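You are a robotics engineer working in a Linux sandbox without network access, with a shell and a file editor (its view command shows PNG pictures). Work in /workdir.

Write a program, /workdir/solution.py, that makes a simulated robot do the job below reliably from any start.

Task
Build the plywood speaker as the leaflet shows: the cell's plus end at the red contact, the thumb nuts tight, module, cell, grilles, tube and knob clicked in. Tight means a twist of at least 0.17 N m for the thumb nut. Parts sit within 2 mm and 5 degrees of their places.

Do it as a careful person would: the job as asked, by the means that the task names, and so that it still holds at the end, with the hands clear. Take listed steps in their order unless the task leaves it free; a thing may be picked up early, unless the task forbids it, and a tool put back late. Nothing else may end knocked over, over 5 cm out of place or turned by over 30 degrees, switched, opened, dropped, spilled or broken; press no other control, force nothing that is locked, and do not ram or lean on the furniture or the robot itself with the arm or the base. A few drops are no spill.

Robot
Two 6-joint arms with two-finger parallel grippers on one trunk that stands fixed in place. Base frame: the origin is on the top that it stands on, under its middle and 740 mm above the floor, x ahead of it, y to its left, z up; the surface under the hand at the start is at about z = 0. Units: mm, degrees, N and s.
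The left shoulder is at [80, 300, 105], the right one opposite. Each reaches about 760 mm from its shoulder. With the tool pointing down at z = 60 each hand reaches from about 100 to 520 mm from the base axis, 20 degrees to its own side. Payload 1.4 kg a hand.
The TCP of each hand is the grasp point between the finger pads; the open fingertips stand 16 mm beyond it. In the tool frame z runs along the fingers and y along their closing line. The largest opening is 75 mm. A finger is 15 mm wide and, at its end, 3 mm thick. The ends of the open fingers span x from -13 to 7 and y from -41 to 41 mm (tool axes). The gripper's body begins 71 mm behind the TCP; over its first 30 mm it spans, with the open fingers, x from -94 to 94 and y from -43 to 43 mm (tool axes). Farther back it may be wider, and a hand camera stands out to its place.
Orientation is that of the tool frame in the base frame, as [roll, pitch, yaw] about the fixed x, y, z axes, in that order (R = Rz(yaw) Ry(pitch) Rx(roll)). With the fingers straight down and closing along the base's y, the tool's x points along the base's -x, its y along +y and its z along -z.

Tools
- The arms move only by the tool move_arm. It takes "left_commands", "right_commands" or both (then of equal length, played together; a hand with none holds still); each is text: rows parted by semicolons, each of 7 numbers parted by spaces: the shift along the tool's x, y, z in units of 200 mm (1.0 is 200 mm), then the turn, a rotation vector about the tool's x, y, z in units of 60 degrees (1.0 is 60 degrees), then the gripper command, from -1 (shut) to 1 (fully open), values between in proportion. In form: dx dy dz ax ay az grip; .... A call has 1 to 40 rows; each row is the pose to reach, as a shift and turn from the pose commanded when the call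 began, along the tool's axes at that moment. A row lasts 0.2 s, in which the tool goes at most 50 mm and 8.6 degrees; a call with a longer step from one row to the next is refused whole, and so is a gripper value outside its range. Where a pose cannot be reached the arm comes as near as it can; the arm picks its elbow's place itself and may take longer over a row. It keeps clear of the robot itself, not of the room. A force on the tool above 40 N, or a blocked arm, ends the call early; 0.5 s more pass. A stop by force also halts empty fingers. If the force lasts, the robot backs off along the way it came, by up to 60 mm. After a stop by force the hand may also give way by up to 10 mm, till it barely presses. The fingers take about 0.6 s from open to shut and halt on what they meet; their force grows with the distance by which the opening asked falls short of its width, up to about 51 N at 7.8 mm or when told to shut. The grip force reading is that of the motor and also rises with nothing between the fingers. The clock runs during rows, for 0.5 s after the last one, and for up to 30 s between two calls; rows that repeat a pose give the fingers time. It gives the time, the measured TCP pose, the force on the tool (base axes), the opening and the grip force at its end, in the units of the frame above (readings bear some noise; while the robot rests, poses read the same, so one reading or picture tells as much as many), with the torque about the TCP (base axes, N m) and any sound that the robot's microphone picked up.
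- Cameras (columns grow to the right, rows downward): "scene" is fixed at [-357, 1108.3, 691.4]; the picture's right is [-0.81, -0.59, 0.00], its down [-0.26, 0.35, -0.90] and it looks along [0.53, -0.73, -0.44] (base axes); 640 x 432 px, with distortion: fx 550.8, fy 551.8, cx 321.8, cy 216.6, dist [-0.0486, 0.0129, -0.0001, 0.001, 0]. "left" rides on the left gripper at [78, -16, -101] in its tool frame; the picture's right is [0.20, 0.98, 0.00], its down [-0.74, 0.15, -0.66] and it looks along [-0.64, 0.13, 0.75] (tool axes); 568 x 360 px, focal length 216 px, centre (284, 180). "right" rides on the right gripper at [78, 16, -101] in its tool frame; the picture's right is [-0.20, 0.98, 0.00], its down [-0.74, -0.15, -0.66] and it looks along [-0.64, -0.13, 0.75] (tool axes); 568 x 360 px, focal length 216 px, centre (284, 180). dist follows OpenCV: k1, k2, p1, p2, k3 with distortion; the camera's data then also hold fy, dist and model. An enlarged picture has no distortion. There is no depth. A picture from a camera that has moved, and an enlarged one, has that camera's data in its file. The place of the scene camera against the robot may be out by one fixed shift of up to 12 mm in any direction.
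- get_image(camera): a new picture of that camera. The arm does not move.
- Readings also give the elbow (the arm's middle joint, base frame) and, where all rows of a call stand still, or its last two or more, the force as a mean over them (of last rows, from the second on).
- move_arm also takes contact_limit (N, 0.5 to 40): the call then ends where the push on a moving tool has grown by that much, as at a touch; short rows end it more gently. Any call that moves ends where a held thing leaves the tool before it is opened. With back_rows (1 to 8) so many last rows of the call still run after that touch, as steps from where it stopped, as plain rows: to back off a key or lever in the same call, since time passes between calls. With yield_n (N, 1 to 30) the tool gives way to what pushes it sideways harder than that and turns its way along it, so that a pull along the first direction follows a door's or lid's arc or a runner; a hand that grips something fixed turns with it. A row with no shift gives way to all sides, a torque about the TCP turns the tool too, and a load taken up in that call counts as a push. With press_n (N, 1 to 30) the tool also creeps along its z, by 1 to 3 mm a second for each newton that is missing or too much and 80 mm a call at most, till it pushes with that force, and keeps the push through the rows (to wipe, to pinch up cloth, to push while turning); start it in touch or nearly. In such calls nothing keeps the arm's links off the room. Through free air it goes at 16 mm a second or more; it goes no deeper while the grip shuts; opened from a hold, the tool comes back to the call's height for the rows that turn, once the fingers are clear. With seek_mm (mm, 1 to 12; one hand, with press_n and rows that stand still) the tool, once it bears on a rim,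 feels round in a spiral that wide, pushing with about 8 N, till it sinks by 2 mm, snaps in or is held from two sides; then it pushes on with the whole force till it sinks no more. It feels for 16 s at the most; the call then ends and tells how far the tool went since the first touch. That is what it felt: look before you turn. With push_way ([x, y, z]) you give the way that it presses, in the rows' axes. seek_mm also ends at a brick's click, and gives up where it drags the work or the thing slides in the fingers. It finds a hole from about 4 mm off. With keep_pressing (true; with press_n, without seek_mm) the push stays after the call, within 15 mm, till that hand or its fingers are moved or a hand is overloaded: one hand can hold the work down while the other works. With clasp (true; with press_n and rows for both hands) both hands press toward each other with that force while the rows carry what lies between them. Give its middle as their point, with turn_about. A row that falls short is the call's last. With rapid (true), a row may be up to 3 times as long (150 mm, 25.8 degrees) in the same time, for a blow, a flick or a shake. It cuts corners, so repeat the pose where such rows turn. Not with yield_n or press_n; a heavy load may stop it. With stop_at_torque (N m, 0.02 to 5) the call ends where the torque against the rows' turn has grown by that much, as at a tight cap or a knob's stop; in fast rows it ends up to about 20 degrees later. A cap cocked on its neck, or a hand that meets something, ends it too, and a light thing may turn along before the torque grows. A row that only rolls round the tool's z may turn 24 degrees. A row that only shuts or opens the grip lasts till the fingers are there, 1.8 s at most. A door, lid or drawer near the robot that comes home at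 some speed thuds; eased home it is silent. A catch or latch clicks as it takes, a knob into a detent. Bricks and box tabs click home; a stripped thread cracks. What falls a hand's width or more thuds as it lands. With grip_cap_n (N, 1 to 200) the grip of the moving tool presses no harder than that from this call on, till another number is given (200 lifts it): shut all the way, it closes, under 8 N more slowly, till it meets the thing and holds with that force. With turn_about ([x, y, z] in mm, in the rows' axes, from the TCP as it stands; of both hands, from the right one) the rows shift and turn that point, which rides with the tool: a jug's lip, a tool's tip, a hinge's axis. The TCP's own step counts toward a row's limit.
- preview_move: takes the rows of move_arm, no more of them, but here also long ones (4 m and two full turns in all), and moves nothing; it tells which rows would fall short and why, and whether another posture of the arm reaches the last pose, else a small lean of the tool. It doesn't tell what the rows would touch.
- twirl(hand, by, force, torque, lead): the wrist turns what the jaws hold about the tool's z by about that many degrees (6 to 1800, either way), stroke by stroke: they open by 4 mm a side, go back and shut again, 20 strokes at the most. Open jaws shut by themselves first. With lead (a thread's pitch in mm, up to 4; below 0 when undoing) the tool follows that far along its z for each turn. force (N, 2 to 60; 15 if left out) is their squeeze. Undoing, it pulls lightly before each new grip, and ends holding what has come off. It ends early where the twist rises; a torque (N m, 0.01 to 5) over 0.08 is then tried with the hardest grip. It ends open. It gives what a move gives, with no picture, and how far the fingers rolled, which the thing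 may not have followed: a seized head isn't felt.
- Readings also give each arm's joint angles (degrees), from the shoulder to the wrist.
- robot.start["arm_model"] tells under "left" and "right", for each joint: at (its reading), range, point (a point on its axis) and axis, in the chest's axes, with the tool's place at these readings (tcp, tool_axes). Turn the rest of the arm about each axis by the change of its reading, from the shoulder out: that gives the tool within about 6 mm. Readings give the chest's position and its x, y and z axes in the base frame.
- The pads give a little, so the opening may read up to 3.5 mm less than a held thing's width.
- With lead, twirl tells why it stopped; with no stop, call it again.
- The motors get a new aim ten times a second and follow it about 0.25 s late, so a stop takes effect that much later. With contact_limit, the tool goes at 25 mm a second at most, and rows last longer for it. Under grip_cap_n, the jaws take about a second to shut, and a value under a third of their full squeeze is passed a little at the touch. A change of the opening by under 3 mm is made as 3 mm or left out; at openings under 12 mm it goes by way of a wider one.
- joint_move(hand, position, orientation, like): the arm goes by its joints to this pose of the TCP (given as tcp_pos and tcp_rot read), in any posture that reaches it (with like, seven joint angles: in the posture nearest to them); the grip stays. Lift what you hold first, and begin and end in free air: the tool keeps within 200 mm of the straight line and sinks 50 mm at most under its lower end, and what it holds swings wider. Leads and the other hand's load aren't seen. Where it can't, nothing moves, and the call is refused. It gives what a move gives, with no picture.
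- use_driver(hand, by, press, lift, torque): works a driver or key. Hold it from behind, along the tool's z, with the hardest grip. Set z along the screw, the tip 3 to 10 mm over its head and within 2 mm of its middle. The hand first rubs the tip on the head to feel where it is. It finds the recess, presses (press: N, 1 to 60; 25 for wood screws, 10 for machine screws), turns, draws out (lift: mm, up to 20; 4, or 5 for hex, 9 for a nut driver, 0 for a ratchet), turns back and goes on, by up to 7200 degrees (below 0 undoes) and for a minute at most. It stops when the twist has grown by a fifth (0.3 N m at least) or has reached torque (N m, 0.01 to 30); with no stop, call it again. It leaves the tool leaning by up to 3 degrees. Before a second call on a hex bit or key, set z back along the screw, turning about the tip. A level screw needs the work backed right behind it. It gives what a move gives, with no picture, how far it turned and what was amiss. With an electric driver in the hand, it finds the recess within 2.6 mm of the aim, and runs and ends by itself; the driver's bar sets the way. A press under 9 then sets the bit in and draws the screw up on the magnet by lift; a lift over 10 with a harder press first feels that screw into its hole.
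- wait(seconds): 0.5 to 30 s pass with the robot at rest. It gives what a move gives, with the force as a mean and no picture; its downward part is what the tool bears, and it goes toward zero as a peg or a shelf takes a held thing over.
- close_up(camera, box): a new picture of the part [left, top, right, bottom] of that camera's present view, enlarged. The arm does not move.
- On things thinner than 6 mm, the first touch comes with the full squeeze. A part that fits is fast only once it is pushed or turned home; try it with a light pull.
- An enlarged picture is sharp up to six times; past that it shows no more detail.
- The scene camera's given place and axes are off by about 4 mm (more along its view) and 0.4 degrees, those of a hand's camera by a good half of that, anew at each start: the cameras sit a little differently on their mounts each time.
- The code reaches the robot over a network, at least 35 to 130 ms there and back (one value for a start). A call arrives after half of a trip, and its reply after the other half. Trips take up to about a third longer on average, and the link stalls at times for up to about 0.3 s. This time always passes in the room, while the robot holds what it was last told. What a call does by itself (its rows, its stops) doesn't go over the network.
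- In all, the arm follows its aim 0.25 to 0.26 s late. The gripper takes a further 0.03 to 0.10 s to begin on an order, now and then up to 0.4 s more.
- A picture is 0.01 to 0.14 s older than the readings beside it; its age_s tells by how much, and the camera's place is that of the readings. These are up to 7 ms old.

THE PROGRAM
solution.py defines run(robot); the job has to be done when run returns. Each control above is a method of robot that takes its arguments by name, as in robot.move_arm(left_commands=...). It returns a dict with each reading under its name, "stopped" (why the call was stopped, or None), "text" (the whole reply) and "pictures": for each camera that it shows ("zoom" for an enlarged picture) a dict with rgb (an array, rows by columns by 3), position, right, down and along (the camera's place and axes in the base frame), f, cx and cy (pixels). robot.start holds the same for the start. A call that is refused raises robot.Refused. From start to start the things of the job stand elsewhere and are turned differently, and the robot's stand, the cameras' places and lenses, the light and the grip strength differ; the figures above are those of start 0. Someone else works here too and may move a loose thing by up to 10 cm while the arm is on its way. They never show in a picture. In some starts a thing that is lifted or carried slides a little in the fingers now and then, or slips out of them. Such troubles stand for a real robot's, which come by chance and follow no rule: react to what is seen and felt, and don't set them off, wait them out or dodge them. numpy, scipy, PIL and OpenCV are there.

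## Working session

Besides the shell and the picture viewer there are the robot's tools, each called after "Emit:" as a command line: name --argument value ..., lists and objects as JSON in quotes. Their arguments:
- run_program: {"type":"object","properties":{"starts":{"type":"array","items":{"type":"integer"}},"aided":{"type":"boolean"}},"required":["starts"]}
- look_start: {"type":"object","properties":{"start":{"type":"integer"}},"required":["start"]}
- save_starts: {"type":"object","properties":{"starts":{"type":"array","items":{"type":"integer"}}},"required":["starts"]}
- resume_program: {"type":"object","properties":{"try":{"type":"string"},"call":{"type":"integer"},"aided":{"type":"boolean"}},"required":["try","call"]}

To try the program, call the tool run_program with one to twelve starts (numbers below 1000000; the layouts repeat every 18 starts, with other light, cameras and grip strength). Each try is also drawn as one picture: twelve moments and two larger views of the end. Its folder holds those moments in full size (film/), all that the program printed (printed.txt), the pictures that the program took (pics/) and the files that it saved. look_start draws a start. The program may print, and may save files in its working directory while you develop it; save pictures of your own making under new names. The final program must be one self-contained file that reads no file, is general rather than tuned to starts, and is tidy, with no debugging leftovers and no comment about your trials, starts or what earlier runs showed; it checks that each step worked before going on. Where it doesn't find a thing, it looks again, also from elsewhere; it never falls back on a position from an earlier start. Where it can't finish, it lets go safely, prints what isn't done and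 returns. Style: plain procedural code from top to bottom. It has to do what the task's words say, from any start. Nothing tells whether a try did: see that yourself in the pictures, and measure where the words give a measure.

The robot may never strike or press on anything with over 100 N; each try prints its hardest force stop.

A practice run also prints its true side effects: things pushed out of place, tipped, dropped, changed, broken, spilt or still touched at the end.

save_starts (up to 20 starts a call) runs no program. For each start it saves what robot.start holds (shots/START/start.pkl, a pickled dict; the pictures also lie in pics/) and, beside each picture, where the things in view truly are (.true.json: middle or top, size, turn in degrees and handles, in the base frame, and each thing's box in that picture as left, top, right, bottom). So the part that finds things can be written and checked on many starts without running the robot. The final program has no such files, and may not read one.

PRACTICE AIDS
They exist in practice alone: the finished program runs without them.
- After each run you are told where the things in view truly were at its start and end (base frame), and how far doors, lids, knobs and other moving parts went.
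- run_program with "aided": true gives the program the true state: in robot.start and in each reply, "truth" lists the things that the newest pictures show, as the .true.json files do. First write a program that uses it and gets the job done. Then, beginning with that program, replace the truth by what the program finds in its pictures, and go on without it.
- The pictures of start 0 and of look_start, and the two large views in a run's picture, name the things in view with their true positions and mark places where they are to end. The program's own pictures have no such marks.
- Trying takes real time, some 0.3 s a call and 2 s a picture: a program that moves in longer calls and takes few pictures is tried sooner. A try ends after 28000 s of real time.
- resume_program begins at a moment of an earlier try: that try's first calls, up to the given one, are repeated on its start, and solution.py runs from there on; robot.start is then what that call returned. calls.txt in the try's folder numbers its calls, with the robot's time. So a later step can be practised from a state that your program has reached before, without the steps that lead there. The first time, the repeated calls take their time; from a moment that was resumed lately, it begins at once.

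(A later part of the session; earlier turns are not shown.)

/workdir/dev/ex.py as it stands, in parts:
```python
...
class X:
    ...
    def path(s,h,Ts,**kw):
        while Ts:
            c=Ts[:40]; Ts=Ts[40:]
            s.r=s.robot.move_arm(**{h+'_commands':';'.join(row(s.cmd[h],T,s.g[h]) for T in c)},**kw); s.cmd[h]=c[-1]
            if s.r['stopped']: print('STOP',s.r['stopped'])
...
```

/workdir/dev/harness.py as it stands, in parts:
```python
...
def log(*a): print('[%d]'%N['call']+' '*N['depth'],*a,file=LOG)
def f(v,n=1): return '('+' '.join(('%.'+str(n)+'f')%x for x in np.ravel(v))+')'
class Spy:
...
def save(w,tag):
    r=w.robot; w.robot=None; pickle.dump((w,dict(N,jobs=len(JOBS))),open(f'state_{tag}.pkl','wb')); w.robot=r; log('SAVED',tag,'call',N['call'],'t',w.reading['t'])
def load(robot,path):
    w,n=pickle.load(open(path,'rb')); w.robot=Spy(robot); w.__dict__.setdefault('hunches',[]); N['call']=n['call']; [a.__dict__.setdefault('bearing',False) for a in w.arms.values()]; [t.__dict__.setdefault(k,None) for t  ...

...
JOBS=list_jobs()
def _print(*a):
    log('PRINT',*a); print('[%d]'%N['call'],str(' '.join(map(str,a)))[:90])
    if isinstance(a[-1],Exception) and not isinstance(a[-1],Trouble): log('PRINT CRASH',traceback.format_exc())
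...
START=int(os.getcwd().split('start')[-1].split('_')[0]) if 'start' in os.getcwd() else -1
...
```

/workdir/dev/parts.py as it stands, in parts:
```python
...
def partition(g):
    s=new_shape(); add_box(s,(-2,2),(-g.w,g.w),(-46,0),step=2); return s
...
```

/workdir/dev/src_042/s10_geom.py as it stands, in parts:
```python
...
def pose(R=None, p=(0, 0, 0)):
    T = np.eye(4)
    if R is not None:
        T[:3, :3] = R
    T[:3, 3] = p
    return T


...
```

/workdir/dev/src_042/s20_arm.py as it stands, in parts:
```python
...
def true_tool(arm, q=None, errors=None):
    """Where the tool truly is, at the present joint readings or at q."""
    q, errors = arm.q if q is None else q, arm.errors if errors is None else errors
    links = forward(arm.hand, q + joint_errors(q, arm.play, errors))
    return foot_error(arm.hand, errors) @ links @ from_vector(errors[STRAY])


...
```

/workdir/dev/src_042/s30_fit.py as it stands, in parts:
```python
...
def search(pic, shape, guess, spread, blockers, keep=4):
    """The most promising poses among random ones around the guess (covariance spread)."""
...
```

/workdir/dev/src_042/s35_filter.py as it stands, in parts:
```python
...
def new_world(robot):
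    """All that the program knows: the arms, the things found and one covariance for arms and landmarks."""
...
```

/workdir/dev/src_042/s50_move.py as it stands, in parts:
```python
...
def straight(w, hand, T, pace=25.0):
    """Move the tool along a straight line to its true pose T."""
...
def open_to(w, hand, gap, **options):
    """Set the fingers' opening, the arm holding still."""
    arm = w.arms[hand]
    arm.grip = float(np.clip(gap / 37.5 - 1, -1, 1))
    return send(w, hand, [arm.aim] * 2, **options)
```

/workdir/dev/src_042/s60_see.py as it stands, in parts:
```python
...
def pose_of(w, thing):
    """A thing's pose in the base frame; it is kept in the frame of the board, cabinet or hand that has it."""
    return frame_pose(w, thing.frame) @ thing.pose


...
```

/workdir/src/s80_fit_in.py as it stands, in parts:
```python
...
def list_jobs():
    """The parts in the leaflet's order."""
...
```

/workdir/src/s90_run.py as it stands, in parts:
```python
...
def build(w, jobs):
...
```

```bash
cd /workdir && grep -vE "fit#.*(board|panel|cabinet)" runs/045_start75/log.txt | cut -c1-170 | head -70
```

```text
[207] SAVED 14 call 207 t 259.1
[207] ===== partition t=259 wall 2
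[207] PLAN partition (381 307 13) left cost 1.1 lean 1 stop None t=259
[208] travel left (406.8 282.9 49.5) q (1 29 86 66 89 -1) miss (-0.1 -0.0 -0.1 -0.1 -0.2 -0.2)
[210] fit#2 partition z1.8 e0.94 c1.00 n192 s0.5 d (-0.9 0.3 -0.4) (-1.5 -0.4 0.0)
[210] fit#3 partition z1.8 e0.94 c1.00 n149 s0.7 d (-0.1 -0.1 -0.0) (-0.2 -0.2 -0.0)
[211] settle True tol 1.5 (-0.0 0.1 -1.1) (0.2 0.1 -0.1)
[213] fit#5 partition z1.8 e0.91 c1.00 n144 s0.4 d (0.0 0.1 -0.5) (-0.6 0.1 0.0)
[213] fit#6 partition z1.8 e0.90 c1.00 n143 s0.6 d (-0.2 -0.1 -0.1) (-0.2 -0.1 0.0)
[214] settle True tol 0.8 (0.3 -0.4 0.8) (0.2 -0.1 -0.2)
[215] open_to 0 gap 44.3 force 55
[217]  fit#7 partition z1.7 e0.89 c1.00 n114 s0.6 d (0.3 -0.1 -0.1) (0.0 0.0 -0.2)
[217] held (26.1 22.8 14.7) z (-0.003 1.000 -0.000) gap 44.3
[217] SAVED hand call 217 t 271.0
[218]  travel left (271.9 19.0 159.0) q (27 9 104 49 36 22) miss (0.0 -0.3 0.1 0.0 0.7 -0.1)
[220]   fit#11 partition z1.7 e0.80 c1.00 n104 s1.1 d (-0.0 0.1 -0.4) (-0.2 -0.2 0.2)
[220]  held (26.3 -22.5 14.8) z (0.004 -1.000 -0.003) gap 44.3
[221]  travel right (209.2 -48.3 243.7) q (64 -25 106 59 82 -97) miss (-0.3 -0.3 -0.1 0.4 -0.0 -0.0)
[224]  fit#14 partition z2.0 e0.85 c0.80 n172 s0.4 d (1.0 0.7 0.6) (-0.1 0.6 -1.0)
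[224]  fit#15 partition z2.0 e0.28 c0.58 n55 s4.1 d (-2.8 -6.7 -5.6) (0.1 0.2 0.5)
[227]  fit#18 partition z2.0 e0.86 c0.80 n175 s0.2 d (0.3 -0.3 -0.3) (0.1 0.1 0.1)
[227]  fit#19 partition z2.0 e0.34 c0.72 n65 s4.7 d (-6.9 -6.1 -5.2) (0.1 0.5 0.7)
[228]  settle True tol 1.2 (0.3 -0.6 -1.2) (-0.3 0.2 -0.1)
[229]  open_to 0 gap 3.2 force 54
[230]  open_to 62 gap 62.3 force 0
[232]   fit#20 partition z1.9 e0.91 c1.00 n124 s0.3 d (0.0 0.1 0.0) (0.0 -0.0 0.1)
[232]  held (17.5 -0.1 1.4) z (0.000 0.000 -1.000) gap 3.2
[232] HANDED OVER
[233] travel left (239.7 369.0 161.4) q (-20 -6 102 85 89 -10) miss (-0.1 -0.4 -0.0 0.1 -0.5 -0.1)
[234] travel right (211.2 45.3 128.3) q (74 19 80 76 88 -105) miss (0.1 -0.2 0.6 -0.5 0.0 -0.2)
[236]   fit#24 partition z1.7 e0.85 c1.00 n115 s0.8 d (-0.1 -0.1 -0.1) (0.1 0.4 0.2)
[236]  held (17.5 0.1 1.4) z (0.007 0.002 -1.000) gap 3.2
[236] watch (0.40 -1.62 56.49)(-0.3 0.1 0.4)
[244] settle False tol 0.35 (-0.3 0.1 0.1) (-0.3 0.1 0.6)
[246]   fit#28 partition z1.7 e0.85 c1.00 n115 s0.7 d (-0.1 -0.1 -0.1) (0.1 0.0 -0.1)
[246]  held (17.4 0.2 1.4) z (0.001 0.002 -1.000) gap 3.2
[246] watch (0.41 -0.54 47.96)(0.4 0.0 0.3)
[248] settle True tol 0.35 (-0.3 0.2 0.0) (-0.2 -0.4 0.1)
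[250]   fit#32 partition z1.7 e0.84 c1.00 n114 s0.7 d (-0.1 -0.2 -0.1) (0.1 0.1 0.1)
[250]  held (17.5 0.2 1.4) z (0.002 0.002 -1.000) gap 3.2
[250] watch (-0.08 -0.32 48.16)(0.5 0.2 0.3)
[251]  dip 5.0 (211.6 45.5 116.2) (0.7 -2.9 -0.1)
[252]  sink (1.5) (212.1 45.1 110.9) F (0.9 3.1 1.5) clicks 0
[253]  sink (1.5) (212.1 45.0 102.8) F (0.3 3.1 0.7) clicks 0
[254]  sink (1.5) (212.3 45.0 86.6) F (-0.1 0.6 0.8) clicks 0
[255]  sink (1.5) (212.4 45.1 71.4) F (0.0 0.7 4.3) clicks 0
[258]    fit#36 partition z1.8 e0.93 c1.00 n51 s0.6 d (-0.1 -0.2 -0.1) (-0.0 0.1 -0.2)
[258]   held (17.5 0.2 1.4) z (0.001 -0.000 -1.000) gap 3.2
[258]  watch (0.51 0.05 -0.21)(0.4 -0.1 -0.1)
[258] lower_in True
[259] push (6.0) (211.1 44.4 70.8) F (0.9 0.0 5.8) clicks 0
[260] push (12.0) (209.7 43.9 69.6) F (-0.2 -0.1 10.8) clicks 0
[261] push (2.0) (211.1 44.6 71.0) F (-0.6 -1.6 2.0) clicks 0
[263] open_to 22 gap 22.2 force 0
[266] fit#40 partition z2.1 e0.87 c1.00 n76 s0.5 d (-0.0 -0.0 -0.4) (-0.4 1.8 0.1)
[266] fit#41 partition z2.1 e0.88 c1.00 n72 s0.6 d (-0.0 -0.1 -1.5) (-0.0 0.1 -0.1)
[266] FINAL partition (0.11 -0.00 -2.32)(-0.1 -0.0 -0.0)
[269] travel right (237.9 -370.6 159.7) q (-18 -7 102 81 90 -8) miss (-0.0 0.2 0.1 0.5 0.3 -0.2)
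[269] SAVED end call 269 t 342.5
```

```bash
cd /workdir; for f in $(grep -l "held thing left" runs/0[34]*/log.txt); do echo "$f"; grep -n "held thing left" $f | cut -d: -f1 | while read n; do sed -n "1,${n}p" $f | grep -E "PLAN" | tail -1 | cut -c1-70; sed -n "${n}p" $f | cut -c1-50;  sed -n "${n},\$p" $f | grep -m1 FOUND; done; done; grep -n -B3 -A3 "left the tool" runs/043_start72/calls.txt | cut -c1-250 | head
```

```text
runs/040_start19/log.txt
[114] PLAN cell (138 281 17) left cost 44.8 lean 22 stop (255 291 21) 
[127]     ! move_arm stopped in row 4 (left hand):
[146] FOUND cell (105.4 242.6 9.8) tilt 91 merit 0.81
[114] PLAN cell (138 281 17) left cost 44.8 lean 22 stop (255 291 21) 
[127] PRINT trouble: stopped in row 4 (left hand):
[146] FOUND cell (105.4 242.6 9.8) tilt 91 merit 0.81
runs/041_start36/log.txt
[74] PLAN cell (230 413 21) left cost 8.6 lean 0 stop None t=96
[85]     ! move_arm stopped in row 12 (left hand):
[101] FOUND cell (262.4 338.3 21.0) tilt 90 merit 0.73
[74] PLAN cell (230 413 21) left cost 8.6 lean 0 stop None t=96
[85] PRINT trouble: stopped in row 12 (left hand):
[101] FOUND cell (262.4 338.3 21.0) tilt 90 merit 0.73
runs/041_start39/log.txt
[101] PLAN cell (308 276 21) left cost 1.6 lean 0 stop None t=148
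[114]     ! move_arm stopped in row 5 (left hand):
[127] FOUND cell (318.8 274.2 21.1) tilt 90 merit 0.73
[101] PLAN cell (308 276 21) left cost 1.6 lean 0 stop None t=148
[114] PRINT trouble: stopped in row 5 (left hand):
[127] FOUND cell (318.8 274.2 21.1) tilt 90 merit 0.73
runs/042_start54/log.txt
[74] PLAN cell (229 423 21) left cost 6.2 lean 5 stop None t=104
[87]     ! move_arm stopped in row 6 (left hand): 
[100] FOUND cell (225.6 427.4 24.4) tilt 101 merit 0.77
[74] PLAN cell (229 423 21) left cost 6.2 lean 5 stop None t=104
[87] PRINT trouble: stopped in row 6 (left hand): 
[100] FOUND cell (225.6 427.4 24.4) tilt 101 merit 0.77
[100] PLAN cell (226 427 24) left cost 4.3 lean 12 stop None t=135
[112]     ! move_arm stopped in row 5 (left hand):
[123] FOUND cell (231.8 434.6 21.2) tilt 91 merit 0.77
[100] PLAN cell (226 427 24) left cost 4.3 lean 12 stop None t=135
[112] PRINT trouble: stopped in row 5 (left hand):
[123] FOUND cell (231.8 434.6 21.2) tilt 91 merit 0.77
[298] PLAN panel (418 135 26) left cost 2.9 lean 1 stop None t=391
[307]    ! move_arm stopped in row 5 (left hand): 
[323] FOUND panel (418.4 134.8 25.6) -87.9
[298] PLAN panel (418 135 26) left cost 2.9 lean 1 stop None t=391
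[307] PRINT trouble: stopped in row 5 (left hand):
[323] FOUND panel (418.4 134.8 25.6) -87.9
runs/042_start69/log.txt
[600] PLAN nut (176 -232 26) right cost 0.6 lean 0 stop None t=902
[615]     ! move_arm stopped in row 8 (right hand)
[630] FOUND nut (181.0 -228.7 26.7) tilt 19 merit 0.72
[600] PLAN nut (176 -232 26) right cost 0.6 lean 0 stop None t=902
[617] PRINT trouble: stopped in row 8 (right hand)
[630] FOUND nut (181.0 -228.7 26.7) tilt 19 merit 0.72
[1032] PLAN grille (462 -299 18) right cost 5.1 lean 1 stop None t=161
[1045]     ! move_arm stopped in row 8 (right hand
[1058] FOUND grille (484.5 -297.4 10.0) tilt 0 merit 0.71
[1032] PLAN grille (462 -299 18) right cost 5.1 lean 1 stop None t=161
[1045] PRINT trouble: stopped in row 8 (right hand
[1058] FOUND grille (484.5 -297.4 10.0) tilt 0 merit 0.71
runs/043_start72/log.txt
[290] PLAN nut (317 -76 26) left cost 4.2 lean 0 stop None t=358
[306]     ! move_arm stopped in row 6 (left hand):
[320] FOUND nut (321.3 -84.0 26.2) tilt 0 merit 0.70
```

```bash
cd /workdir && cat > dev/drop.py <<'EOF'
# practice hook: lets each part fall once early in its carry, to exercise the recovery
import harness, lib
from harness import *
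def drop_all(robot,kinds,jobs,state=None):
    rng=np.random.default_rng(START); _take=lib.take; done=set()
    JOBS[:]=[j for j in list_jobs() if j.kind in jobs]
    def take(w,thing,plan):
        r=_take(w,thing,plan)
        if r and thing.kind in kinds and id(w.task) not in done:
            done.add(id(w.task)); h=plan.hand; arm=w.arms[h]; T=true_tool(arm)
            way=w.marks['cabinet'].pose[:2,3]-T[:2,3]; d=rng.uniform(0,1)
            U=pose(rz(rng.uniform(-20,20)*d)@rx(rng.uniform(-5,5))@ry(rng.uniform(-5,5))@T[:3,:3],T[:3,3]+[*(way/norm(way)*d*d*45),5+20*d])
            try: straight(w,h,U)
            except Trouble: pass
            log('DROP',thing.kind,f(pose_of(w,thing)[:3,3])); open_to(w,h,arm.gap+8); open_to(w,h,0); save(w,'drop_'+thing.kind)
        return r
    lib.take=take
    w=load(robot,state) if state else new_world(Spy(robot))
    while JOBS:
        lib.build(w,JOBS)
        if JOBS: log('PRINT FAILED',JOBS.pop(0).kind)
    log('END t=%.0f wall %.0f'%(w.reading['t'],time.time()-T0)); save(w,'end')
EOF
cat > solution.py <<'EOF'
import sys; sys.path.insert(0,'/workdir/dev')
from drop import *
K=('module','panel','driver','grille','tube','knob')
def run(robot): drop_all(robot,K,K)
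EOF
```

```text
(no output)
```

Emit:
run_program --starts '[78,79,80,81,82,83,84]'

```text
start 78: the program ran to its end; ended at 7184 s after 4887 calls; force stops 0; side effects: none; picture: runs/046_start78/film.png
truly, at the start (base frame, mm): speaker cabinet middle [223.0, -81.0, 49.0], turned -67.0 degrees; speaker front panel middle [410.0, -77.0, 24.0], turned -90.0 degrees; partition middle [340.0, 123.0, 34.0], turned -90.0 degrees; loudspeaker driver middle [448.0, 123.0, 28.0], turned -90.0 degrees; partition middle [340.0, 183.0, 34.0], turned -90.0 degrees; loudspeaker driver middle [533.0, 280.0, 20.0], turned 115.0 degrees; amplifier module middle [230.0, 128.0, 39.0], turned -90.0 degrees; rechargeable cell middle [227.0, 230.0, 20.0], turned -177.0 degrees; thumb nut middle [225.0, -277.0, 19.0], turned -90.0 degrees; thumb nut middle [307.0, -286.0, 19.0], turned 178.0 degrees; thumb nut middle [200.0, -324.0, 19.0], turned -30.0 degrees; thumb nut middle [265.0, -365.0, 19.0], turned -57.0 degrees; grille middle [440.0, -282.0, 16.0], turned -90.0 degrees; grille middle [444.0, -399.0, 16.0], turned 56.0 degrees; bass tube middle [350.0, -282.0, 26.0], turned -90.0 degrees; round knob middle [346.0, -392.0, 19.0], turned -113.0 degrees
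truly, at the end (base frame, mm): speaker cabinet middle [239.0, -41.0, 49.0], turned -90.0 degrees; speaker front panel middle [239.0, -40.0, 74.0], turned -90.0 degrees; partition middle [340.0, 124.0, 34.0], turned -90.0 degrees; loudspeaker driver middle [240.0, -124.0, 65.0], turned 159.0 degrees; partition middle [340.0, 184.0, 34.0], turned -90.0 degrees; loudspeaker driver middle [311.0, 239.0, 28.0], turned -9.0 degrees; rechargeable cell middle [227.0, 231.0, 20.0], turned -177.0 degrees; thumb nut middle [225.0, -276.0, 19.0], turned -90.0 degrees; thumb nut middle [307.0, -285.0, 19.0], turned 178.0 degrees; thumb nut middle [200.0, -323.0, 19.0], turned -30.0 degrees; thumb nut middle [265.0, -364.0, 19.0], turned -57.0 degrees; grille middle [239.0, -124.0, 81.0], turned -75.0 degrees; grille middle [437.0, -387.0, 16.0], turned 52.0 degrees; bass tube middle [310.0, -218.0, 26.0], turned 110.0 degrees; round knob middle [215.0, -41.0, 86.0], turned -45.0 degrees; teal t-shirt middle [294.0, 437.0, 36.0], its own corners (two of the hem, then the upper outer ends) [[239.0, 392.0, 1.0], [276.0, 508.0, 1.0], [217.0, 437.0, 4.0], [318.0, 357.0, 1.0]], the middle of its top edge [253.0, 357.0, 22.0], 14% lying open
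[95] trouble: the module has slipped from the fingers
[188] trouble: the module is not where it was
[279] trouble: the module is not where it was
[370] trouble: the module is not where it was
[483] trouble: the fingers missed the module
[542] trouble: the panel has slipped from the fingers
[614] trouble: the driver has slipped from the fingers
[722] trouble: the driver has slipped from the fingers
[739] trouble: the driver is not where it was
[957] trouble: no grip takes the driver to its place
[1125] trouble: no grip takes the driver to its place
[1290] trouble: no grip takes the driver to its place
[1458] trouble: no grip takes the driver to its place
[1629] trouble: no grip takes the driver to its place
[1801] trouble: no grip takes the driver to its place
[1969] trouble: no grip takes the driver to its place
[2142] trouble: no grip takes the driver to its place
[2142] Stopped: too many troubles. Not done: driver, grille, grille, knob, tube
[2160] trouble: the grille has slipped from the fingers
[2232] trouble: the grille has slipped from the fingers
[2260] trouble: the grille is not where it was
[2337] trouble: the grille is not where it was
[2351] trouble: the grille is not where it was
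[2380] trouble: the grille is not where it was
[2410] trouble: the grille is not where it was
[2422] trouble: the grille is not where it was
[2447] trouble: the grille is not where it was
[2506] trouble: the grille is not where it was
[2582] trouble: the grille is not where it was
[2582] Stopped: too many troubles. Not done: grille, knob, tube
[2599] trouble: the knob has slipped from the fingers
[2785] trouble: the tube has slipped from the fingers
[3074] trouble: no grip takes the tube to its place
[3302] trouble: the fingers do not get to the tube
[3549] trouble: no grip takes the tube to its place
[3787] trouble: no grip takes the tube to its place
[4026] trouble: no grip takes the tube to its place
[4268] trouble: no grip takes the tube to its place
[4493] trouble: no grip takes the tube to its place
[4657] trouble: the fingers do not get to the tube
[4884] trouble: no grip takes the tube to its place
[4884] Stopped: too many troubles. Not done: tube

start 79: the program ran to its end; ended at 5807 s after 4790 calls; force stops 12, the hardest at 45 N; side effects: none; picture: runs/046_start79/film.png
truly, at the start (base frame, mm): speaker cabinet middle [223.0, -5.0, 49.0], turned 100.0 degrees; speaker front panel middle [410.0, -27.0, 24.0], turned -90.0 degrees; partition middle [340.0, 173.0, 34.0], turned -90.0 degrees; loudspeaker driver middle [448.0, 173.0, 28.0], turned -90.0 degrees; partition middle [340.0, 233.0, 34.0], turned -90.0 degrees; loudspeaker driver middle [421.0, 291.0, 28.0], turned 51.0 degrees; amplifier module middle [230.0, 178.0, 39.0], turned -90.0 degrees; rechargeable cell middle [192.0, 262.0, 20.0], turned -64.0 degrees; thumb nut middle [216.0, -218.0, 19.0], turned -56.0 degrees; thumb nut middle [296.0, -213.0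, 19.0], turned -60.0 degrees; thumb nut middle [212.0, -344.0, 19.0], turned 84.0 degrees; thumb nut middle [248.0, -298.0, 19.0], turned -40.0 degrees; grille middle [440.0, -232.0, 16.0], turned -90.0 degrees; grille middle [507.0, -333.0, 14.0], turned -144.0 degrees; bass tube middle [350.0, -232.0, 26.0], turned -90.0 degrees; round knob middle [350.0, -302.0, 19.0], turned -90.0 degrees
truly, at the end (base frame, mm): speaker cabinet middle [237.0, -10.0, 49.0], turned -90.0 degrees; speaker front panel middle [400.0, -28.0, 24.0], turned -90.0 degrees; partition middle [340.0, 173.0, 34.0], turned -90.0 degrees; loudspeaker driver middle [242.0, -71.0, 42.0], turned -117.0 degrees; partition middle [340.0, 233.0, 34.0], turned -90.0 degrees; loudspeaker driver middle [246.0, 79.0, 42.0], turned -115.0 degrees; amplifier module middle [231.0, 144.0, 36.0], turned -111.0 degrees; rechargeable cell middle [192.0, 262.0, 20.0], turned -64.0 degrees; thumb nut middle [216.0, -218.0, 19.0], turned -56.0 degrees; thumb nut middle [296.0, -213.0, 19.0], turned -60.0 degrees; thumb nut middle [212.0, -344.0, 19.0], turned 84.0 degrees; thumb nut middle [248.0, -298.0, 19.0], turned -40.0 degrees; grille middle [219.0, -90.0, 50.0], turned -46.0 degrees; grille middle [222.0, -112.0, 50.0], turned -112.0 degrees; bass tube middle [248.0, -17.0, 40.0], turned 76.0 degrees; round knob middle [209.0, -15.0, 36.0], turned -97.0 degrees
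t sit in its place
[1583] trouble: the driver does not sit in its place
[1604] trouble: the fingers do not get to the driver
[1646] trouble: the driver does not sit in its place
[1689] trouble: the driver does not sit in its place
[1712] trouble: the fingers do not get to the driver
[1712] Stopped: too many troubles. Not done: driver, grille, grille, knob, tube
[1735] trouble: the grille has slipped from the fingers
[1890] trouble: the grille does not go home
[1916] trouble: the grille does not sit in its place
[1960] trouble: the grille does not sit in its place
[1965] trouble: the grille is not where it was
[2112] trouble: the grille does not sit in its place
[2117] trouble: the grille is not where it was
[2139] trouble: the grille is not where it was
[2161] trouble: the grille is not where it was
[2181] trouble: the grille is not where it was
[2181] Stopped: too many troubles. Not done: grille, grille, knob, tube
[2182] trouble: the grille is not where it was
[2200] trouble: the grille is not where it was
[2233] trouble: the grille is not where it was
[2297] trouble: the grille is not where it was
[2352] trouble: the grille is not where it was
[2416] trouble: the grille is not where it was
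[2469] trouble: the grille is not where it was
[2525] trouble: the grille is not where it was
[2579] trouble: the grille is not where it was
[2678] trouble: the grille is not where it was
[2678] Stopped: too many troubles. Not done: grille, knob, tube
[2697] trouble: the knob has slipped from the fingers
[2879] trouble: the knob does not sit in its place
[2884] trouble: the knob is not where it was
[3084] trouble: a knob is not to be found
[3290] trouble: a knob is not to be found
[3497] trouble: a knob is not to be found
[3709] trouble: a knob is not to be found
[3755] trouble: the knob is not where it was
[3953] trouble: the knob is not where it was
[4003] trouble: the knob is not where it was
[4003] Stopped: too many troubles. Not done: knob, tube
[4022] trouble: the tube has slipped from the fingers
[4094] trouble: the tube is not where it was
[4163] trouble: the tube is not where it was
[4304] trouble: a tube is not to be found
[4374] trouble: the tube is not where it was
[4513] trouble: a tube is not to be found
[4651] trouble: the tube does not sit in its place
[4698] trouble: the tube does not sit in its place
[4744] trouble: the tube does not sit in its place
[4787] trouble: the tube does not sit in its place
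[4787] Stopped: too many troubles. Not done: tube

start 80: the program ran to its end; ended at 3374 s after 2498 calls; force stops 24, the hardest at 47 N; side effects: none; picture: runs/046_start80/film.png
truly, at the start (base frame, mm): speaker cabinet middle [241.0, 41.0, 49.0], turned 89.0 degrees; speaker front panel middle [360.0, 23.0, 24.0], turned -90.0 degrees; partition middle [290.0, 223.0, 34.0], turned -90.0 degrees; loudspeaker driver middle [398.0, 223.0, 28.0], turned -90.0 degrees; partition middle [290.0, 283.0, 34.0], turned -90.0 degrees; loudspeaker driver middle [398.0, 308.0, 28.0], turned -90.0 degrees; amplifier module middle [180.0, 228.0, 39.0], turned -90.0 degrees; rechargeable cell middle [188.0, 280.0, 20.0], turned 9.0 degrees; thumb nut middle [164.0, -138.0, 19.0], turned -113.0 degrees; thumb nut middle [257.0, -179.0, 19.0], turned 111.0 degrees; thumb nut middle [175.0, -232.0, 19.0], turned -90.0 degrees; thumb nut middle [230.0, -232.0, 19.0], turned -90.0 degrees; grille middle [427.0, -193.0, 16.0], turned 173.0 degrees; grille middle [453.0, -285.0, 15.0], turned -89.0 degrees; bass tube middle [300.0, -182.0, 26.0], turned -90.0 degrees; round knob middle [294.0, -277.0, 19.0], turned -19.0 degrees
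truly, at the end (base frame, mm): speaker cabinet middle [191.0, 35.0, 49.0], turned -90.0 degrees; speaker front panel middle [190.0, 35.0, 74.0], turned -90.0 degrees; partition middle [290.0, 223.0, 34.0], turned -90.0 degrees; loudspeaker driver middle [190.0, -49.0, 65.0], turned -44.0 degrees; partition middle [290.0, 283.0, 34.0], turned -90.0 degrees; loudspeaker driver middle [190.0, 119.0, 65.0], turned -145.0 degrees; amplifier module middle [173.0, 195.0, 36.0], turned -105.0 degrees; rechargeable cell middle [189.0, 280.0, 20.0], turned 9.0 degrees; thumb nut middle [164.0, -138.0, 19.0], turned -113.0 degrees; thumb nut middle [257.0, -179.0, 19.0], turned 111.0 degrees; thumb nut middle [175.0, -232.0, 19.0], turned -90.0 degrees; thumb nut middle [230.0, -232.0, 19.0], turned -90.0 degrees; grille middle [190.0, -49.0, 81.0], turned -134.0 degrees; grille middle [190.0, 119.0, 81.0], turned -17.0 degrees; bass tube middle [212.0, 35.0, 69.0], turned 10.0 degrees; round knob middle [167.0, 41.0, 84.0], turned -55.0 degrees
[122] trouble: the module has slipped from the fingers
[241] trouble: a module is not to be found
[359] trouble: a module is not to be found
[405] trouble: the fingers missed the module
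[408] trouble: the module is not where it was
[527] trouble: a module is not to be found
[645] trouble: a module is not to be found
[763] trouble: a module is not to be found
[881] trouble: a module is not to be found
[999] trouble: a module is not to be found
[999] Stopped: too many troubles. Not done: module, panel, driver, driver, grille, grille, knob,
[1019] trouble: the panel has slipped from the fingers
[1095] trouble: the driver has slipped from the fingers
[1107] trouble: the driver is not where it was
[1232] trouble: the driver has slipped from the fingers
[1321] trouble: the grille has slipped from the fingers
[1421] trouble: the grille has slipped from the fingers
[1512] trouble: the knob has slipped from the fingers
[1570] trouble: the knob is not where it was
[1630] trouble: the knob is not where it was
[1858] trouble: the knob does not go home
[1953] trouble: the knob does not go home
[2044] trouble: the knob does not go home
[2099] trouble: the knob does not sit in its place
[2146] trouble: the knob does not sit in its place
[2277] trouble: the knob does not go home
[2356] trouble: the knob does not sit in its place
[2356] Stopped: too many troubles. Not done: knob, tube
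[2380] trouble: the tube has slipped from the fingers

start 81: the program ran to its end; ended at 4287 s after 2758 calls; force stops 3, the hardest at 46 N; side effects: none; picture: runs/046_start81/film.png
truly, at the start (base frame, mm): speaker cabinet middle [260.0, 73.0, 49.0], turned -90.0 degrees; speaker front panel middle [410.0, 73.0, 24.0], turned -90.0 degrees; partition middle [340.0, 273.0, 34.0], turned -90.0 degrees; loudspeaker driver middle [448.0, 273.0, 28.0], turned -90.0 degrees; partition middle [340.0, 333.0, 34.0], turned -90.0 degrees; loudspeaker driver middle [465.0, 430.0, 28.0], turned 70.0 degrees; amplifier module middle [230.0, 278.0, 39.0], turned -90.0 degrees; rechargeable cell middle [243.0, 372.0, 21.0], turned -121.0 degrees; thumb nut middle [221.0, -91.0, 19.0], turned 65.0 degrees; thumb nut middle [286.0, -88.0, 19.0], turned -74.0 degrees; thumb nut middle [237.0, -247.0, 19.0], turned -29.0 degrees; thumb nut middle [305.0, -199.0, 19.0], turned -173.0 degrees; grille middle [440.0, -132.0, 16.0], turned -90.0 degrees; grille middle [486.0, -254.0, 16.0], turned -31.0 degrees; bass tube middle [375.0, -178.0, 26.0], turned -64.0 degrees; round knob middle [378.0, -236.0, 19.0], turned 70.0 degrees
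truly, at the end (base frame, mm): speaker cabinet middle [238.0, 80.0, 49.0], turned -89.0 degrees; speaker front panel middle [405.0, 77.0, 28.0], turned -90.0 degrees; partition middle [340.0, 273.0, 34.0], turned -90.0 degrees; loudspeaker driver middle [399.0, 226.0, 31.0], turned 46.0 degrees; partition middle [340.0, 333.0, 34.0], turned -90.0 degrees; loudspeaker driver middle [493.0, 455.0, 21.0], turned 148.0 degrees; amplifier module middle [214.0, 79.0, 69.0], turned -88.0 degrees; rechargeable cell middle [243.0, 372.0, 21.0], turned -120.0 degrees; thumb nut middle [221.0, -91.0, 19.0], turned 65.0 degrees; thumb nut middle [286.0, -88.0, 19.0], turned -74.0 degrees; thumb nut middle [237.0, -247.0, 19.0], turned -29.0 degrees; thumb nut middle [305.0, -199.0, 19.0], turned -173.0 degrees; grille middle [229.0, 17.0, 30.0], turned -132.0 degrees; grille middle [242.0, 31.0, 45.0], turned 9.0 degrees; bass tube middle [399.0, -135.0, 26.0], turned -102.0 degrees; round knob middle [214.0, 79.0, 86.0], turned -119.0 degrees
ver is not where it was
[444] Stopped: too many troubles. Not done: driver, driver, grille, grille, knob, tube
[462] trouble: the driver has slipped from the fingers
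[492] trouble: stopped in row 6 (left hand): the held thing left the tool; the commanded pose is
[521] trouble: the driver is not seen in the fingers
[526] trouble: the driver is not seen in the fingers
[531] trouble: the driver is not seen in the fingers
[536] trouble: out of reach
[541] trouble: the driver is not seen in the fingers
[561] trouble: the driver is not where it was
[612] trouble: the driver is not seen in the fingers
[639] trouble: the driver is not seen in the fingers
[639] Stopped: too many troubles. Not done: driver, grille, grille, knob, tube
[670] trouble: the grille has slipped from the fingers
[755] trouble: the grille does not sit in its place
[818] trouble: the grille does not sit in its place
[824] trouble: the grille is not where it was
[930] trouble: the grille does not sit in its place
[946] trouble: the fingers do not get to the grille
[961] trouble: the fingers do not get to the grille
[978] trouble: the fingers do not get to the grille
[994] trouble: the fingers do not get to the grille
[1012] trouble: the fingers do not get to the grille
[1012] Stopped: too many troubles. Not done: grille, grille, knob, tube
[1035] trouble: the fingers do not get to the grille
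[1052] trouble: the fingers do not get to the grille
[1083] trouble: the grille has slipped from the fingers
[1107] trouble: the grille is not where it was
[1130] trouble: the grille is not where it was
[1153] trouble: the grille is not where it was
[1178] trouble: the grille is not where it was
[1201] trouble: the grille is not where it was
[1226] trouble: the grille is not where it was
[1251] trouble: the grille is not where it was
[1251] Stopped: too many troubles. Not done: grille, knob, tube
[1273] trouble: the knob has slipped from the fingers
[1459] trouble: the tube has slipped from the fingers
[1729] trouble: no grip takes the tube to its place
[1957] trouble: no grip takes the tube to its place
[2179] trouble: no grip takes the tube to its place
[2407] trouble: no grip takes the tube to its place
[2592] trouble: the fingers do not get to the tube
[2609] trouble: the fingers do not get to the tube
[2628] trouble: the fingers do not get to the tube
[2643] trouble: the fingers do not get to the tube
[2755] trouble: the fingers do not get to the tube
[2755] Stopped: too many troubles. Not done: tube

start 82: the program ran to its end; ended at 3409 s after 2613 calls; force stops 35, the hardest at 46 N; side effects: none; picture: runs/046_start82/film.png
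truly, at the start (base frame, mm): speaker cabinet middle [233.0, 53.0, 49.0], turned -86.0 degrees; speaker front panel middle [360.0, 23.0, 24.0], turned -90.0 degrees; loudspeaker driver middle [398.0, 223.0, 28.0], turned -90.0 degrees; partition middle [290.0, 283.0, 34.0], turned -90.0 degrees; loudspeaker driver middle [301.0, 342.0, 28.0], turned 108.0 degrees; amplifier module middle [180.0, 228.0, 39.0], turned -90.0 degrees; rechargeable cell middle [140.0, 335.0, 20.0], turned 66.0 degrees; thumb nut middle [205.0, -138.0, 19.0], turned 166.0 degrees; thumb nut middle [230.0, -177.0, 19.0], turned -90.0 degrees; thumb nut middle [166.0, -282.0, 19.0], turned -139.0 degrees; thumb nut middle [255.0, -271.0, 19.0], turned -21.0 degrees; grille middle [418.0, -180.0, 16.0], turned -145.0 degrees; grille middle [431.0, -305.0, 16.0], turned -140.0 degrees; bass tube middle [300.0, -182.0, 26.0], turned -90.0 degrees; round knob middle [300.0, -252.0, 19.0], turned -90.0 degrees; folded grey t-shirt middle [314.0, -541.0, 29.0], turned -89.0 degrees
truly, at the end (base frame, mm): speaker cabinet middle [190.0, 30.0, 49.0], turned -89.0 degrees; speaker front panel middle [191.0, 31.0, 74.0], turned -89.0 degrees; loudspeaker driver middle [192.0, -53.0, 65.0], turned -43.0 degrees; partition middle [291.0, 283.0, 34.0], turned -90.0 degrees; loudspeaker driver middle [190.0, 116.0, 65.0], turned -99.0 degrees; rechargeable cell middle [140.0, 335.0, 20.0], turned 66.0 degrees; thumb nut middle [205.0, -138.0, 19.0], turned 166.0 degrees; thumb nut middle [230.0, -177.0, 19.0], turned -90.0 degrees; thumb nut middle [166.0, -282.0, 19.0], turned -139.0 degrees; thumb nut middle [255.0, -271.0, 19.0], turned -20.0 degrees; grille middle [192.0, -53.0, 81.0],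 turned -125.0 degrees; grille middle [190.0, 115.0, 81.0], turned 170.0 degrees; bass tube middle [213.0, 31.0, 69.0], turned 124.0 degrees; round knob middle [165.0, 33.0, 84.0], turned -147.0 degrees; teal t-shirt middle [244.0, 537.0, 36.0], its own corners (two of the hem, then the upper outer ends) [[189.0, 492.0, 1.0], [226.0, 608.0, 1.0], [167.0, 537.0, 4.0], [268.0, 457.0, 1.0]], the middle of its top edge [203.0, 457.0, 22.0], 14% lying open; folded grey t-shirt middle [314.0, -541.0, 29.0], turned -89.0 degrees
[92] trouble: the module has slipped from the fingers
[211] trouble: a module is not to be found
[324] trouble: a module is not to be found
[437] trouble: a module is not to be found
[550] trouble: a module is not to be found
[665] trouble: a module is not to be found
[782] trouble: a module is not to be found
[897] trouble: a module is not to be found
[926] trouble: the module is not where it was
[1038] trouble: a module is not to be found
[1038] Stopped: too many troubles. Not done: module, panel, driver, driver, grille, grille, knob,
[1057] trouble: the panel has slipped from the fingers
[1069] trouble: the panel is not where it was
[1079] trouble: the panel is not where it was
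[1089] trouble: the panel is not where it was
[1160] trouble: the driver has slipped from the fingers
[1263] trouble: the driver has slipped from the fingers
[1297] trouble: the driver is not where it was
[1395] trouble: the grille has slipped from the fingers
[1462] trouble: the grille has slipped from the fingers
[1545] trouble: the knob has slipped from the fingers
[1692] trouble: the knob does not sit in its place
[1830] trouble: the knob does not go home
[1928] trouble: the knob does not go home
[2017] trouble: the knob does not go home
[2123] trouble: the knob does not go home
[2169] trouble: the knob does not sit in its place
[2289] trouble: the knob does not sit in its place
[2417] trouble: the knob does not go home
[2507] trouble: the knob does not go home
[2507] Stopped: too many troubles. Not done: knob, tube
[2527] trouble: the tube has slipped from the fingers

start 83: the program ran to its end; ended at 1639 s after 1039 calls; force stops 0; side effects: none; picture: runs/046_start83/film.png
truly, at the start (base frame, mm): speaker cabinet middle [201.0, -20.0, 49.0], turned -121.0 degrees; speaker front panel middle [410.0, -27.0, 24.0], turned -90.0 degrees; partition middle [340.0, 173.0, 34.0], turned -90.0 degrees; loudspeaker driver middle [448.0, 173.0, 28.0], turned -90.0 degrees; partition middle [340.0, 233.0, 34.0], turned -90.0 degrees; loudspeaker driver middle [421.0, 290.0, 28.0], turned 149.0 degrees; amplifier module middle [230.0, 178.0, 39.0], turned -90.0 degrees; rechargeable cell middle [248.0, 265.0, 21.0], turned -52.0 degrees; thumb nut middle [225.0, -282.0, 19.0], turned -90.0 degrees; thumb nut middle [289.0, -333.0, 19.0], turned -141.0 degrees; grille middle [460.0, -234.0, 16.0], turned -23.0 degrees; grille middle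 [491.0, -327.0, 16.0], turned -156.0 degrees; bass tube middle [350.0, -232.0, 26.0], turned -90.0 degrees; round knob middle [372.0, -314.0, 19.0], turned 51.0 degrees; teal t-shirt middle [294.0, 487.0, 36.0], its own corners (two of the hem, then the upper outer ends) [[239.0, 442.0, 1.0], [276.0, 558.0, 1.0], [217.0, 487.0, 4.0], [318.0, 407.0, 1.0]], the middle of its top edge [253.0, 407.0, 22.0], 14% lying open; project board middle [340.0, -27.0, 12.0], turned -90.0 degrees
truly, at the end (base frame, mm): speaker cabinet middle [238.0, 10.0, 49.0], turned -90.0 degrees; speaker front panel middle [238.0, 9.0, 74.0], turned -90.0 degrees; partition middle [340.0, 173.0, 34.0], turned -90.0 degrees; loudspeaker driver middle [453.0, 180.0, 33.0], turned -82.0 degrees; partition middle [340.0, 233.0, 34.0], turned -90.0 degrees; loudspeaker driver middle [421.0, 290.0, 28.0], turned 149.0 degrees; rechargeable cell middle [248.0, 265.0, 21.0], turned -52.0 degrees; thumb nut middle [225.0, -227.0, 19.0], turned -90.0 degrees; thumb nut middle [265.0, -203.0, 19.0], turned 159.0 degrees; thumb nut middle [225.0, -282.0, 19.0], turned -90.0 degrees; thumb nut middle [289.0, -333.0, 19.0], turned -141.0 degrees; grille middle [238.0, -75.0, 81.0], turned 15.0 degrees; grille middle [238.0, 93.0, 81.0], turned -158.0 degrees; bass tube middle [260.0, 9.0, 69.0], turned 47.0 degrees; round knob middle [214.0, 10.0, 86.0], turned 1.0 degrees; teal t-shirt middle [294.0, 487.0, 36.0], its own corners (two of the hem, then the upper outer ends) [[239.0, 442.0, 1.0], [276.0, 558.0, 1.0], [217.0, 487.0, 4.0], [318.0, 407.0, 1.0]], the middle of its top edge [253.0, 407.0, 22.0], 14% lying open
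[106] trouble: the module has slipped from the fingers
[200] trouble: the panel has slipped from the fingers
[270] trouble: the driver has slipped from the fingers
[312] trouble: the driver is not where it was
[350] trouble: the arm cannot get there
[352] trouble: the arm cannot get there
[356] trouble: the arm cannot get there
[360] trouble: the arm cannot get there
[364] trouble: the arm cannot get there
[368] trouble: the arm cannot get there
[372] trouble: the arm cannot get there
[376] trouble: the arm cannot get there
[376] Stopped: too many troubles. Not done: driver, driver, grille, grille, knob, tube
[381] trouble: the arm cannot get there
[385] trouble: the arm cannot get there
[389] trouble: the arm cannot get there
[393] trouble: the arm cannot get there
[397] trouble: the arm cannot get there
[401] trouble: the arm cannot get there
[405] trouble: the arm cannot get there
[409] trouble: the arm cannot get there
[413] trouble: the arm cannot get there
[417] trouble: the arm cannot get there
[417] Stopped: too many troubles. Not done: driver, grille, grille, knob, tube
[439] trouble: the grille has slipped from the fingers
[523] trouble: the grille has slipped from the fingers
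[550] trouble: the grille is not where it was
[572] trouble: the grille is not where it was
[594] trouble: the grille is not where it was
[705] trouble: the knob has slipped from the fingers
[883] trouble: the tube has slipped from the fingers
[965] trouble: the fingers do not get to the tube

start 84: the program ran to its end; ended at 5930 s after 4422 calls; force stops 34, the hardest at 46 N; side effects: none; picture: runs/046_start84/film.png
truly, at the start (base frame, mm): speaker cabinet middle [198.0, 36.0, 44.0], turned -129.0 degrees; speaker front panel middle [410.0, 23.0, 24.0], turned -90.0 degrees; partition middle [340.0, 223.0, 34.0], turned -90.0 degrees; loudspeaker driver middle [448.0, 223.0, 28.0], turned -90.0 degrees; partition middle [340.0, 283.0, 34.0], turned -90.0 degrees; loudspeaker driver middle [540.0, 371.0, 20.0], turned 71.0 degrees; amplifier module middle [230.0, 228.0, 39.0], turned -90.0 degrees; rechargeable cell middle [231.0, 357.0, 20.0], turned 0.0 degrees; thumb nut middle [198.0, -167.0, 19.0], turned -20.0 degrees; thumb nut middle [316.0, -141.0, 19.0], turned 105.0 degrees; thumb nut middle [191.0, -217.0, 19.0], turned -16.0 degrees; thumb nut middle [280.0, -232.0, 19.0], turned -90.0 degrees; grille middle [440.0, -182.0, 16.0], turned -90.0 degrees; grille middle [467.0, -270.0, 16.0], turned -3.0 degrees; bass tube middle [350.0, -182.0, 26.0], turned -90.0 degrees; round knob middle [350.0, -252.0, 19.0], turned -90.0 degrees
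truly, at the end (base frame, mm): speaker cabinet middle [243.0, 17.0, 49.0], turned -90.0 degrees; speaker front panel middle [242.0, 17.0, 74.0], turned -90.0 degrees; partition middle [340.0, 223.0, 34.0], turned -90.0 degrees; loudspeaker driver middle [242.0, -67.0, 65.0], turned 83.0 degrees; partition middle [340.0, 283.0, 34.0], turned -90.0 degrees; loudspeaker driver middle [243.0, 101.0, 65.0], turned -61.0 degrees; amplifier module middle [230.0, 196.0, 36.0], turned -72.0 degrees; rechargeable cell middle [231.0, 357.0, 20.0], turned 0.0 degrees; thumb nut middle [199.0, -167.0, 19.0], turned -20.0 degrees; thumb nut middle [317.0, -141.0, 19.0], turned 105.0 degrees; thumb nut middle [192.0, -217.0, 19.0], turned -16.0 degrees; thumb nut middle [281.0, -232.0, 19.0], turned -90.0 degrees; grille middle [243.0, -67.0, 81.0], turned -31.0 degrees; grille middle [242.0, 101.0, 81.0], turned -53.0 degrees; bass tube middle [340.0, -258.0, 26.0], turned 38.0 degrees; round knob middle [222.0, 20.0, 84.0], turned 131.0 degrees
[107] trouble: the module has slipped from the fingers
[147] trouble: the module is not where it was
[187] trouble: the module is not where it was
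[227] trouble: the module is not where it was
[351] trouble: a module is not to be found
[473] trouble: a module is not to be found
[595] trouble: a module is not to be found
[721] trouble: a module is not to be found
[843] trouble: a module is not to be found
[967] trouble: a module is not to be found
[967] Stopped: too many troubles. Not done: module, panel, driver, driver, grille, grille, knob,
[988] trouble: the panel has slipped from the fingers
[1062] trouble: the driver has slipped from the fingers
[1112] trouble: the driver is not where it was
[1235] trouble: the driver is not where it was
[1301] trouble: the driver is not where it was
[1371] trouble: the driver is not where it was
[1596] trouble: the driver has slipped from the fingers
[1612] trouble: the driver is not where it was
[1664] trouble: stopped in row 6 (right hand): the held thing left the tool; the commanded pose i
[1719] trouble: the grille is not where it was
[1745] trouble: the grille has slipped from the fingers
[1805] trouble: the grille has slipped from the fingers
[1868] trouble: the knob has slipped from the fingers
[2117] trouble: the knob does not go home
[2139] trouble: the knob does not sit in its place
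[2269] trouble: the knob does not go home
[2311] trouble: the knob does not sit in its place
[2437] trouble: the knob does not go home
[2534] trouble: the knob does not go home
[2623] trouble: the knob does not go home
[2726] trouble: the knob does not go home
[2819] trouble: the knob does not go home
[2819] Stopped: too many troubles. Not done: knob, tube
[2841] trouble: the tube has slipped from the fingers
[3070] trouble: the fingers do not get to the tube
[3192] trouble: the tube has slipped from the fingers
[3424] trouble: no grip takes the tube to its place
[3649] trouble: no grip takes the tube to its place
[3865] trouble: no grip takes the tube to its place
[3965] trouble: the fingers do not get to the tube
[4058] trouble: the fingers do not get to the tube
[4197] trouble: the fingers do not get to the tube
[4419] trouble: no grip takes the tube to its place
[4419] Stopped: too many troubles. Not done: tube
```

```bash
cd /workdir && sed -i "s/log('PRINT',\*a); print('\[%d\]'%N\['call'\],str(' '.join(map(str,a)))\[:90\])/log('PRINT',*a); N.get('mute') or print('[%d]'%N['call'],str(' '.join(map(str,a)))[:90])/" dev/harness.py && sed -i "s/    rng=np.random.default_rng(START);/    N['mute']=1; rng=np.random.default_rng(START);/" dev/drop.py; for s in 78 79 80 81 82 83 84; do echo == $s; sed -n '/DROP module/,/===== panel/p' runs/046_start$s/log.txt | grep -E "DROP|PRINT|FOUND|PLAN|FINAL|SAVED drop" | cut -c1-100 | head -7; done; grep -n -A22 "^def module_shape" src/s40_shapes.py; ls runs/046_start80/pics | head -3; ls runs/046_start80/pics | wc -l; df -h /workdir | tail -1
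```

```text
== 78
[90] DROP module (220.6 119.7 57.4)
[92] SAVED drop_module call 92 t 131.3
[95] PRINT trouble: the module has slipped from the fingers
[188] FOUND module (224.4 113.5 13.5) tilt 1 merit 0.70
[188] PRINT trouble: the module is not where it was
[279] FOUND module (224.8 113.3 13.4) tilt 1 merit 0.72
[279] PRINT trouble: the module is not where it was
== 79
[112] DROP module (234.7 148.8 64.3)
[114] SAVED drop_module call 114 t 162.1
[117] PRINT trouble: the module has slipped from the fingers
[236] PRINT trouble: a module is not to be found
[287] FOUND module (236.6 147.8 15.7) tilt 16 merit 0.64
[287] PRINT trouble: the module is not where it was
[337] FOUND module (236.5 147.9 15.7) tilt 15 merit 0.66
== 80
[117] DROP module (173.0 208.9 62.8)
[119] SAVED drop_module call 119 t 180.8
[122] PRINT trouble: the module has slipped from the fingers
[241] PRINT trouble: a module is not to be found
[359] PRINT trouble: a module is not to be found
[388] FOUND module (169.1 205.0 18.7) tilt 10 merit 0.72
[388] PLAN module (169 205 19) left cost 26.6 lean 10 stop (222 343 13) t=505
== 81
[100] DROP module (232.8 273.2 59.4)
[102] SAVED drop_module call 102 t 141.9
[105] PRINT trouble: the module has slipped from the fingers
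[137] FOUND module (230.5 275.8 21.0) tilt 0 merit 0.73
[137] PLAN module (231 276 21) left cost 1.1 lean 0 stop None t=176
[176] FINAL module (-0.01 -0.01 -0.16)(-0.2 -0.2 -0.0)
== 82
[87] DROP module (179.0 193.3 70.4)
[89] SAVED drop_module call 89 t 115.9
[92] PRINT trouble: the module has slipped from the fingers
[211] PRINT trouble: a module is not to be found
[324] PRINT trouble: a module is not to be found
[437] PRINT trouble: a module is not to be found
[550] PRINT trouble: a module is not to be found
== 83
[101] DROP module (215.8 180.0 54.6)
[103] SAVED drop_module call 103 t 158.6
[106] PRINT trouble: the module has slipped from the fingers
[136] FOUND module (216.5 180.6 21.1) tilt 0 merit 0.74
[136] PLAN module (216 181 21) left cost 6.0 lean 15 stop None t=196
[178] FINAL module (0.00 -0.09 0.05)(-0.0 0.0 0.0)
== 84
[102] DROP module (227.6 205.4 66.3)
[104] SAVED drop_module call 104 t 150.5
[107] PRINT trouble: the module has slipped from the fingers
[147] FOUND module (228.5 201.6 15.3) tilt 11 merit 0.75
[147] PRINT trouble: the module is not where it was
[187] FOUND module (228.8 201.9 14.7) tilt 11 merit 0.75
[187] PRINT trouble: the module is not where it was
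70:def module_shape():
71-    """Origin in the top of the circuit board, under the shaft."""
72-    s = new_shape()
73-    add_box(s, (-24, 24), (-16, 16), (-1.6, 0), edges=False)
74-    for a in (-1, 1):
75-        add_line(s, (-22, 16 * a, 0), (22, 16 * a, 0), 1)
76-        add_line(s, (24 * a, -14, 0), (24 * a, 14, 0), 1)
77-        add_circle(s, 19 * a, -10, 0, 1.9, 0.8)
78-    add_box(s, (-6.4, 6.4), (-6.4, 6.4), (0, 12), step=1.5)
79-    add_round(s, 12, 3, 37, 3, step=1.5)
80-    add_box(s, (-21.7, -10.7), (4.4, 14.3), (0, 8.8), step=2)
81-    for x, y, radius, z in ((13.8, 8.9, 3.3, 12.1), (19, 0, 2.7, 8.5)):
82-        add_round(s, 0, radius, z, radius, x, y)
83-        add_circle(s, x, y, z, radius, 1.2)
84-    return s
85-
86-
87-def partition_shape():
88-    s = new_shape()
89-    add_box(s, (-1.93, 1.93), (-45.2, 45.2), (-45.7, 0), step=2)
90-    return s
91-
92-
000_left.json
000_left.png
000_right.json
2540
/dev/vda        252G   13G   69G  16% /
```

```bash
cd /workdir && cat > dev/dmf.py <<'EOF'
# dmf.py RUNPREFIX KIND START.. : montage of the best-fit picture before the first FOUND KIND after DROP KIND
import sys,re,glob,cv2,numpy as np
run,kind=sys.argv[1:3]; ims=[]
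for s in sys.argv[3:]:
    s,_,nth=s.partition(':'); L=open(f'/workdir/runs/{run}_start{s}/log.txt').read().split('\n')
    i=[k for k,l in enumerate(L) if 'DROP '+kind in l][int(nth or 0)]; best=(0,None); 
    for l in L[i+4:]:
        m=re.search(r'fit#(\d+) %s z[\d.]+ e([\d.]+) c([\d.]+)'%kind,l)
        if m and float(m[2])*float(m[3])>best[0]: best=(float(m[2])*float(m[3]),int(m[1]),l)
        if 'FOUND '+kind in l or 'Stopped' in l: break
    im=cv2.imread(glob.glob(f'/workdir/runs/{run}_start{s}/dbg/%03d_*.jpg'%best[1])[0]); im=cv2.resize(im,(426,270),interpolation=cv2.INTER_AREA)
    cv2.putText(im,'%s #%d %.2f'%(s,best[1],best[0]),(4,16),0,0.5,(0,255,255),1); ims.append(im)
while len(ims)%3: ims.append(ims[0]*0)
cv2.imwrite('/workdir/dev/v/a.png',np.vstack([np.hstack(ims[k:k+3]) for k in range(0,len(ims),3)]))
EOF
python3 dev/dmf.py 046 module 78 79 80 82 84
```

```text
(no output)
```

View /workdir/dev/v/a.png

```text
The path /workdir/dev/v/a.png does not exist. Please provide a valid path.
```

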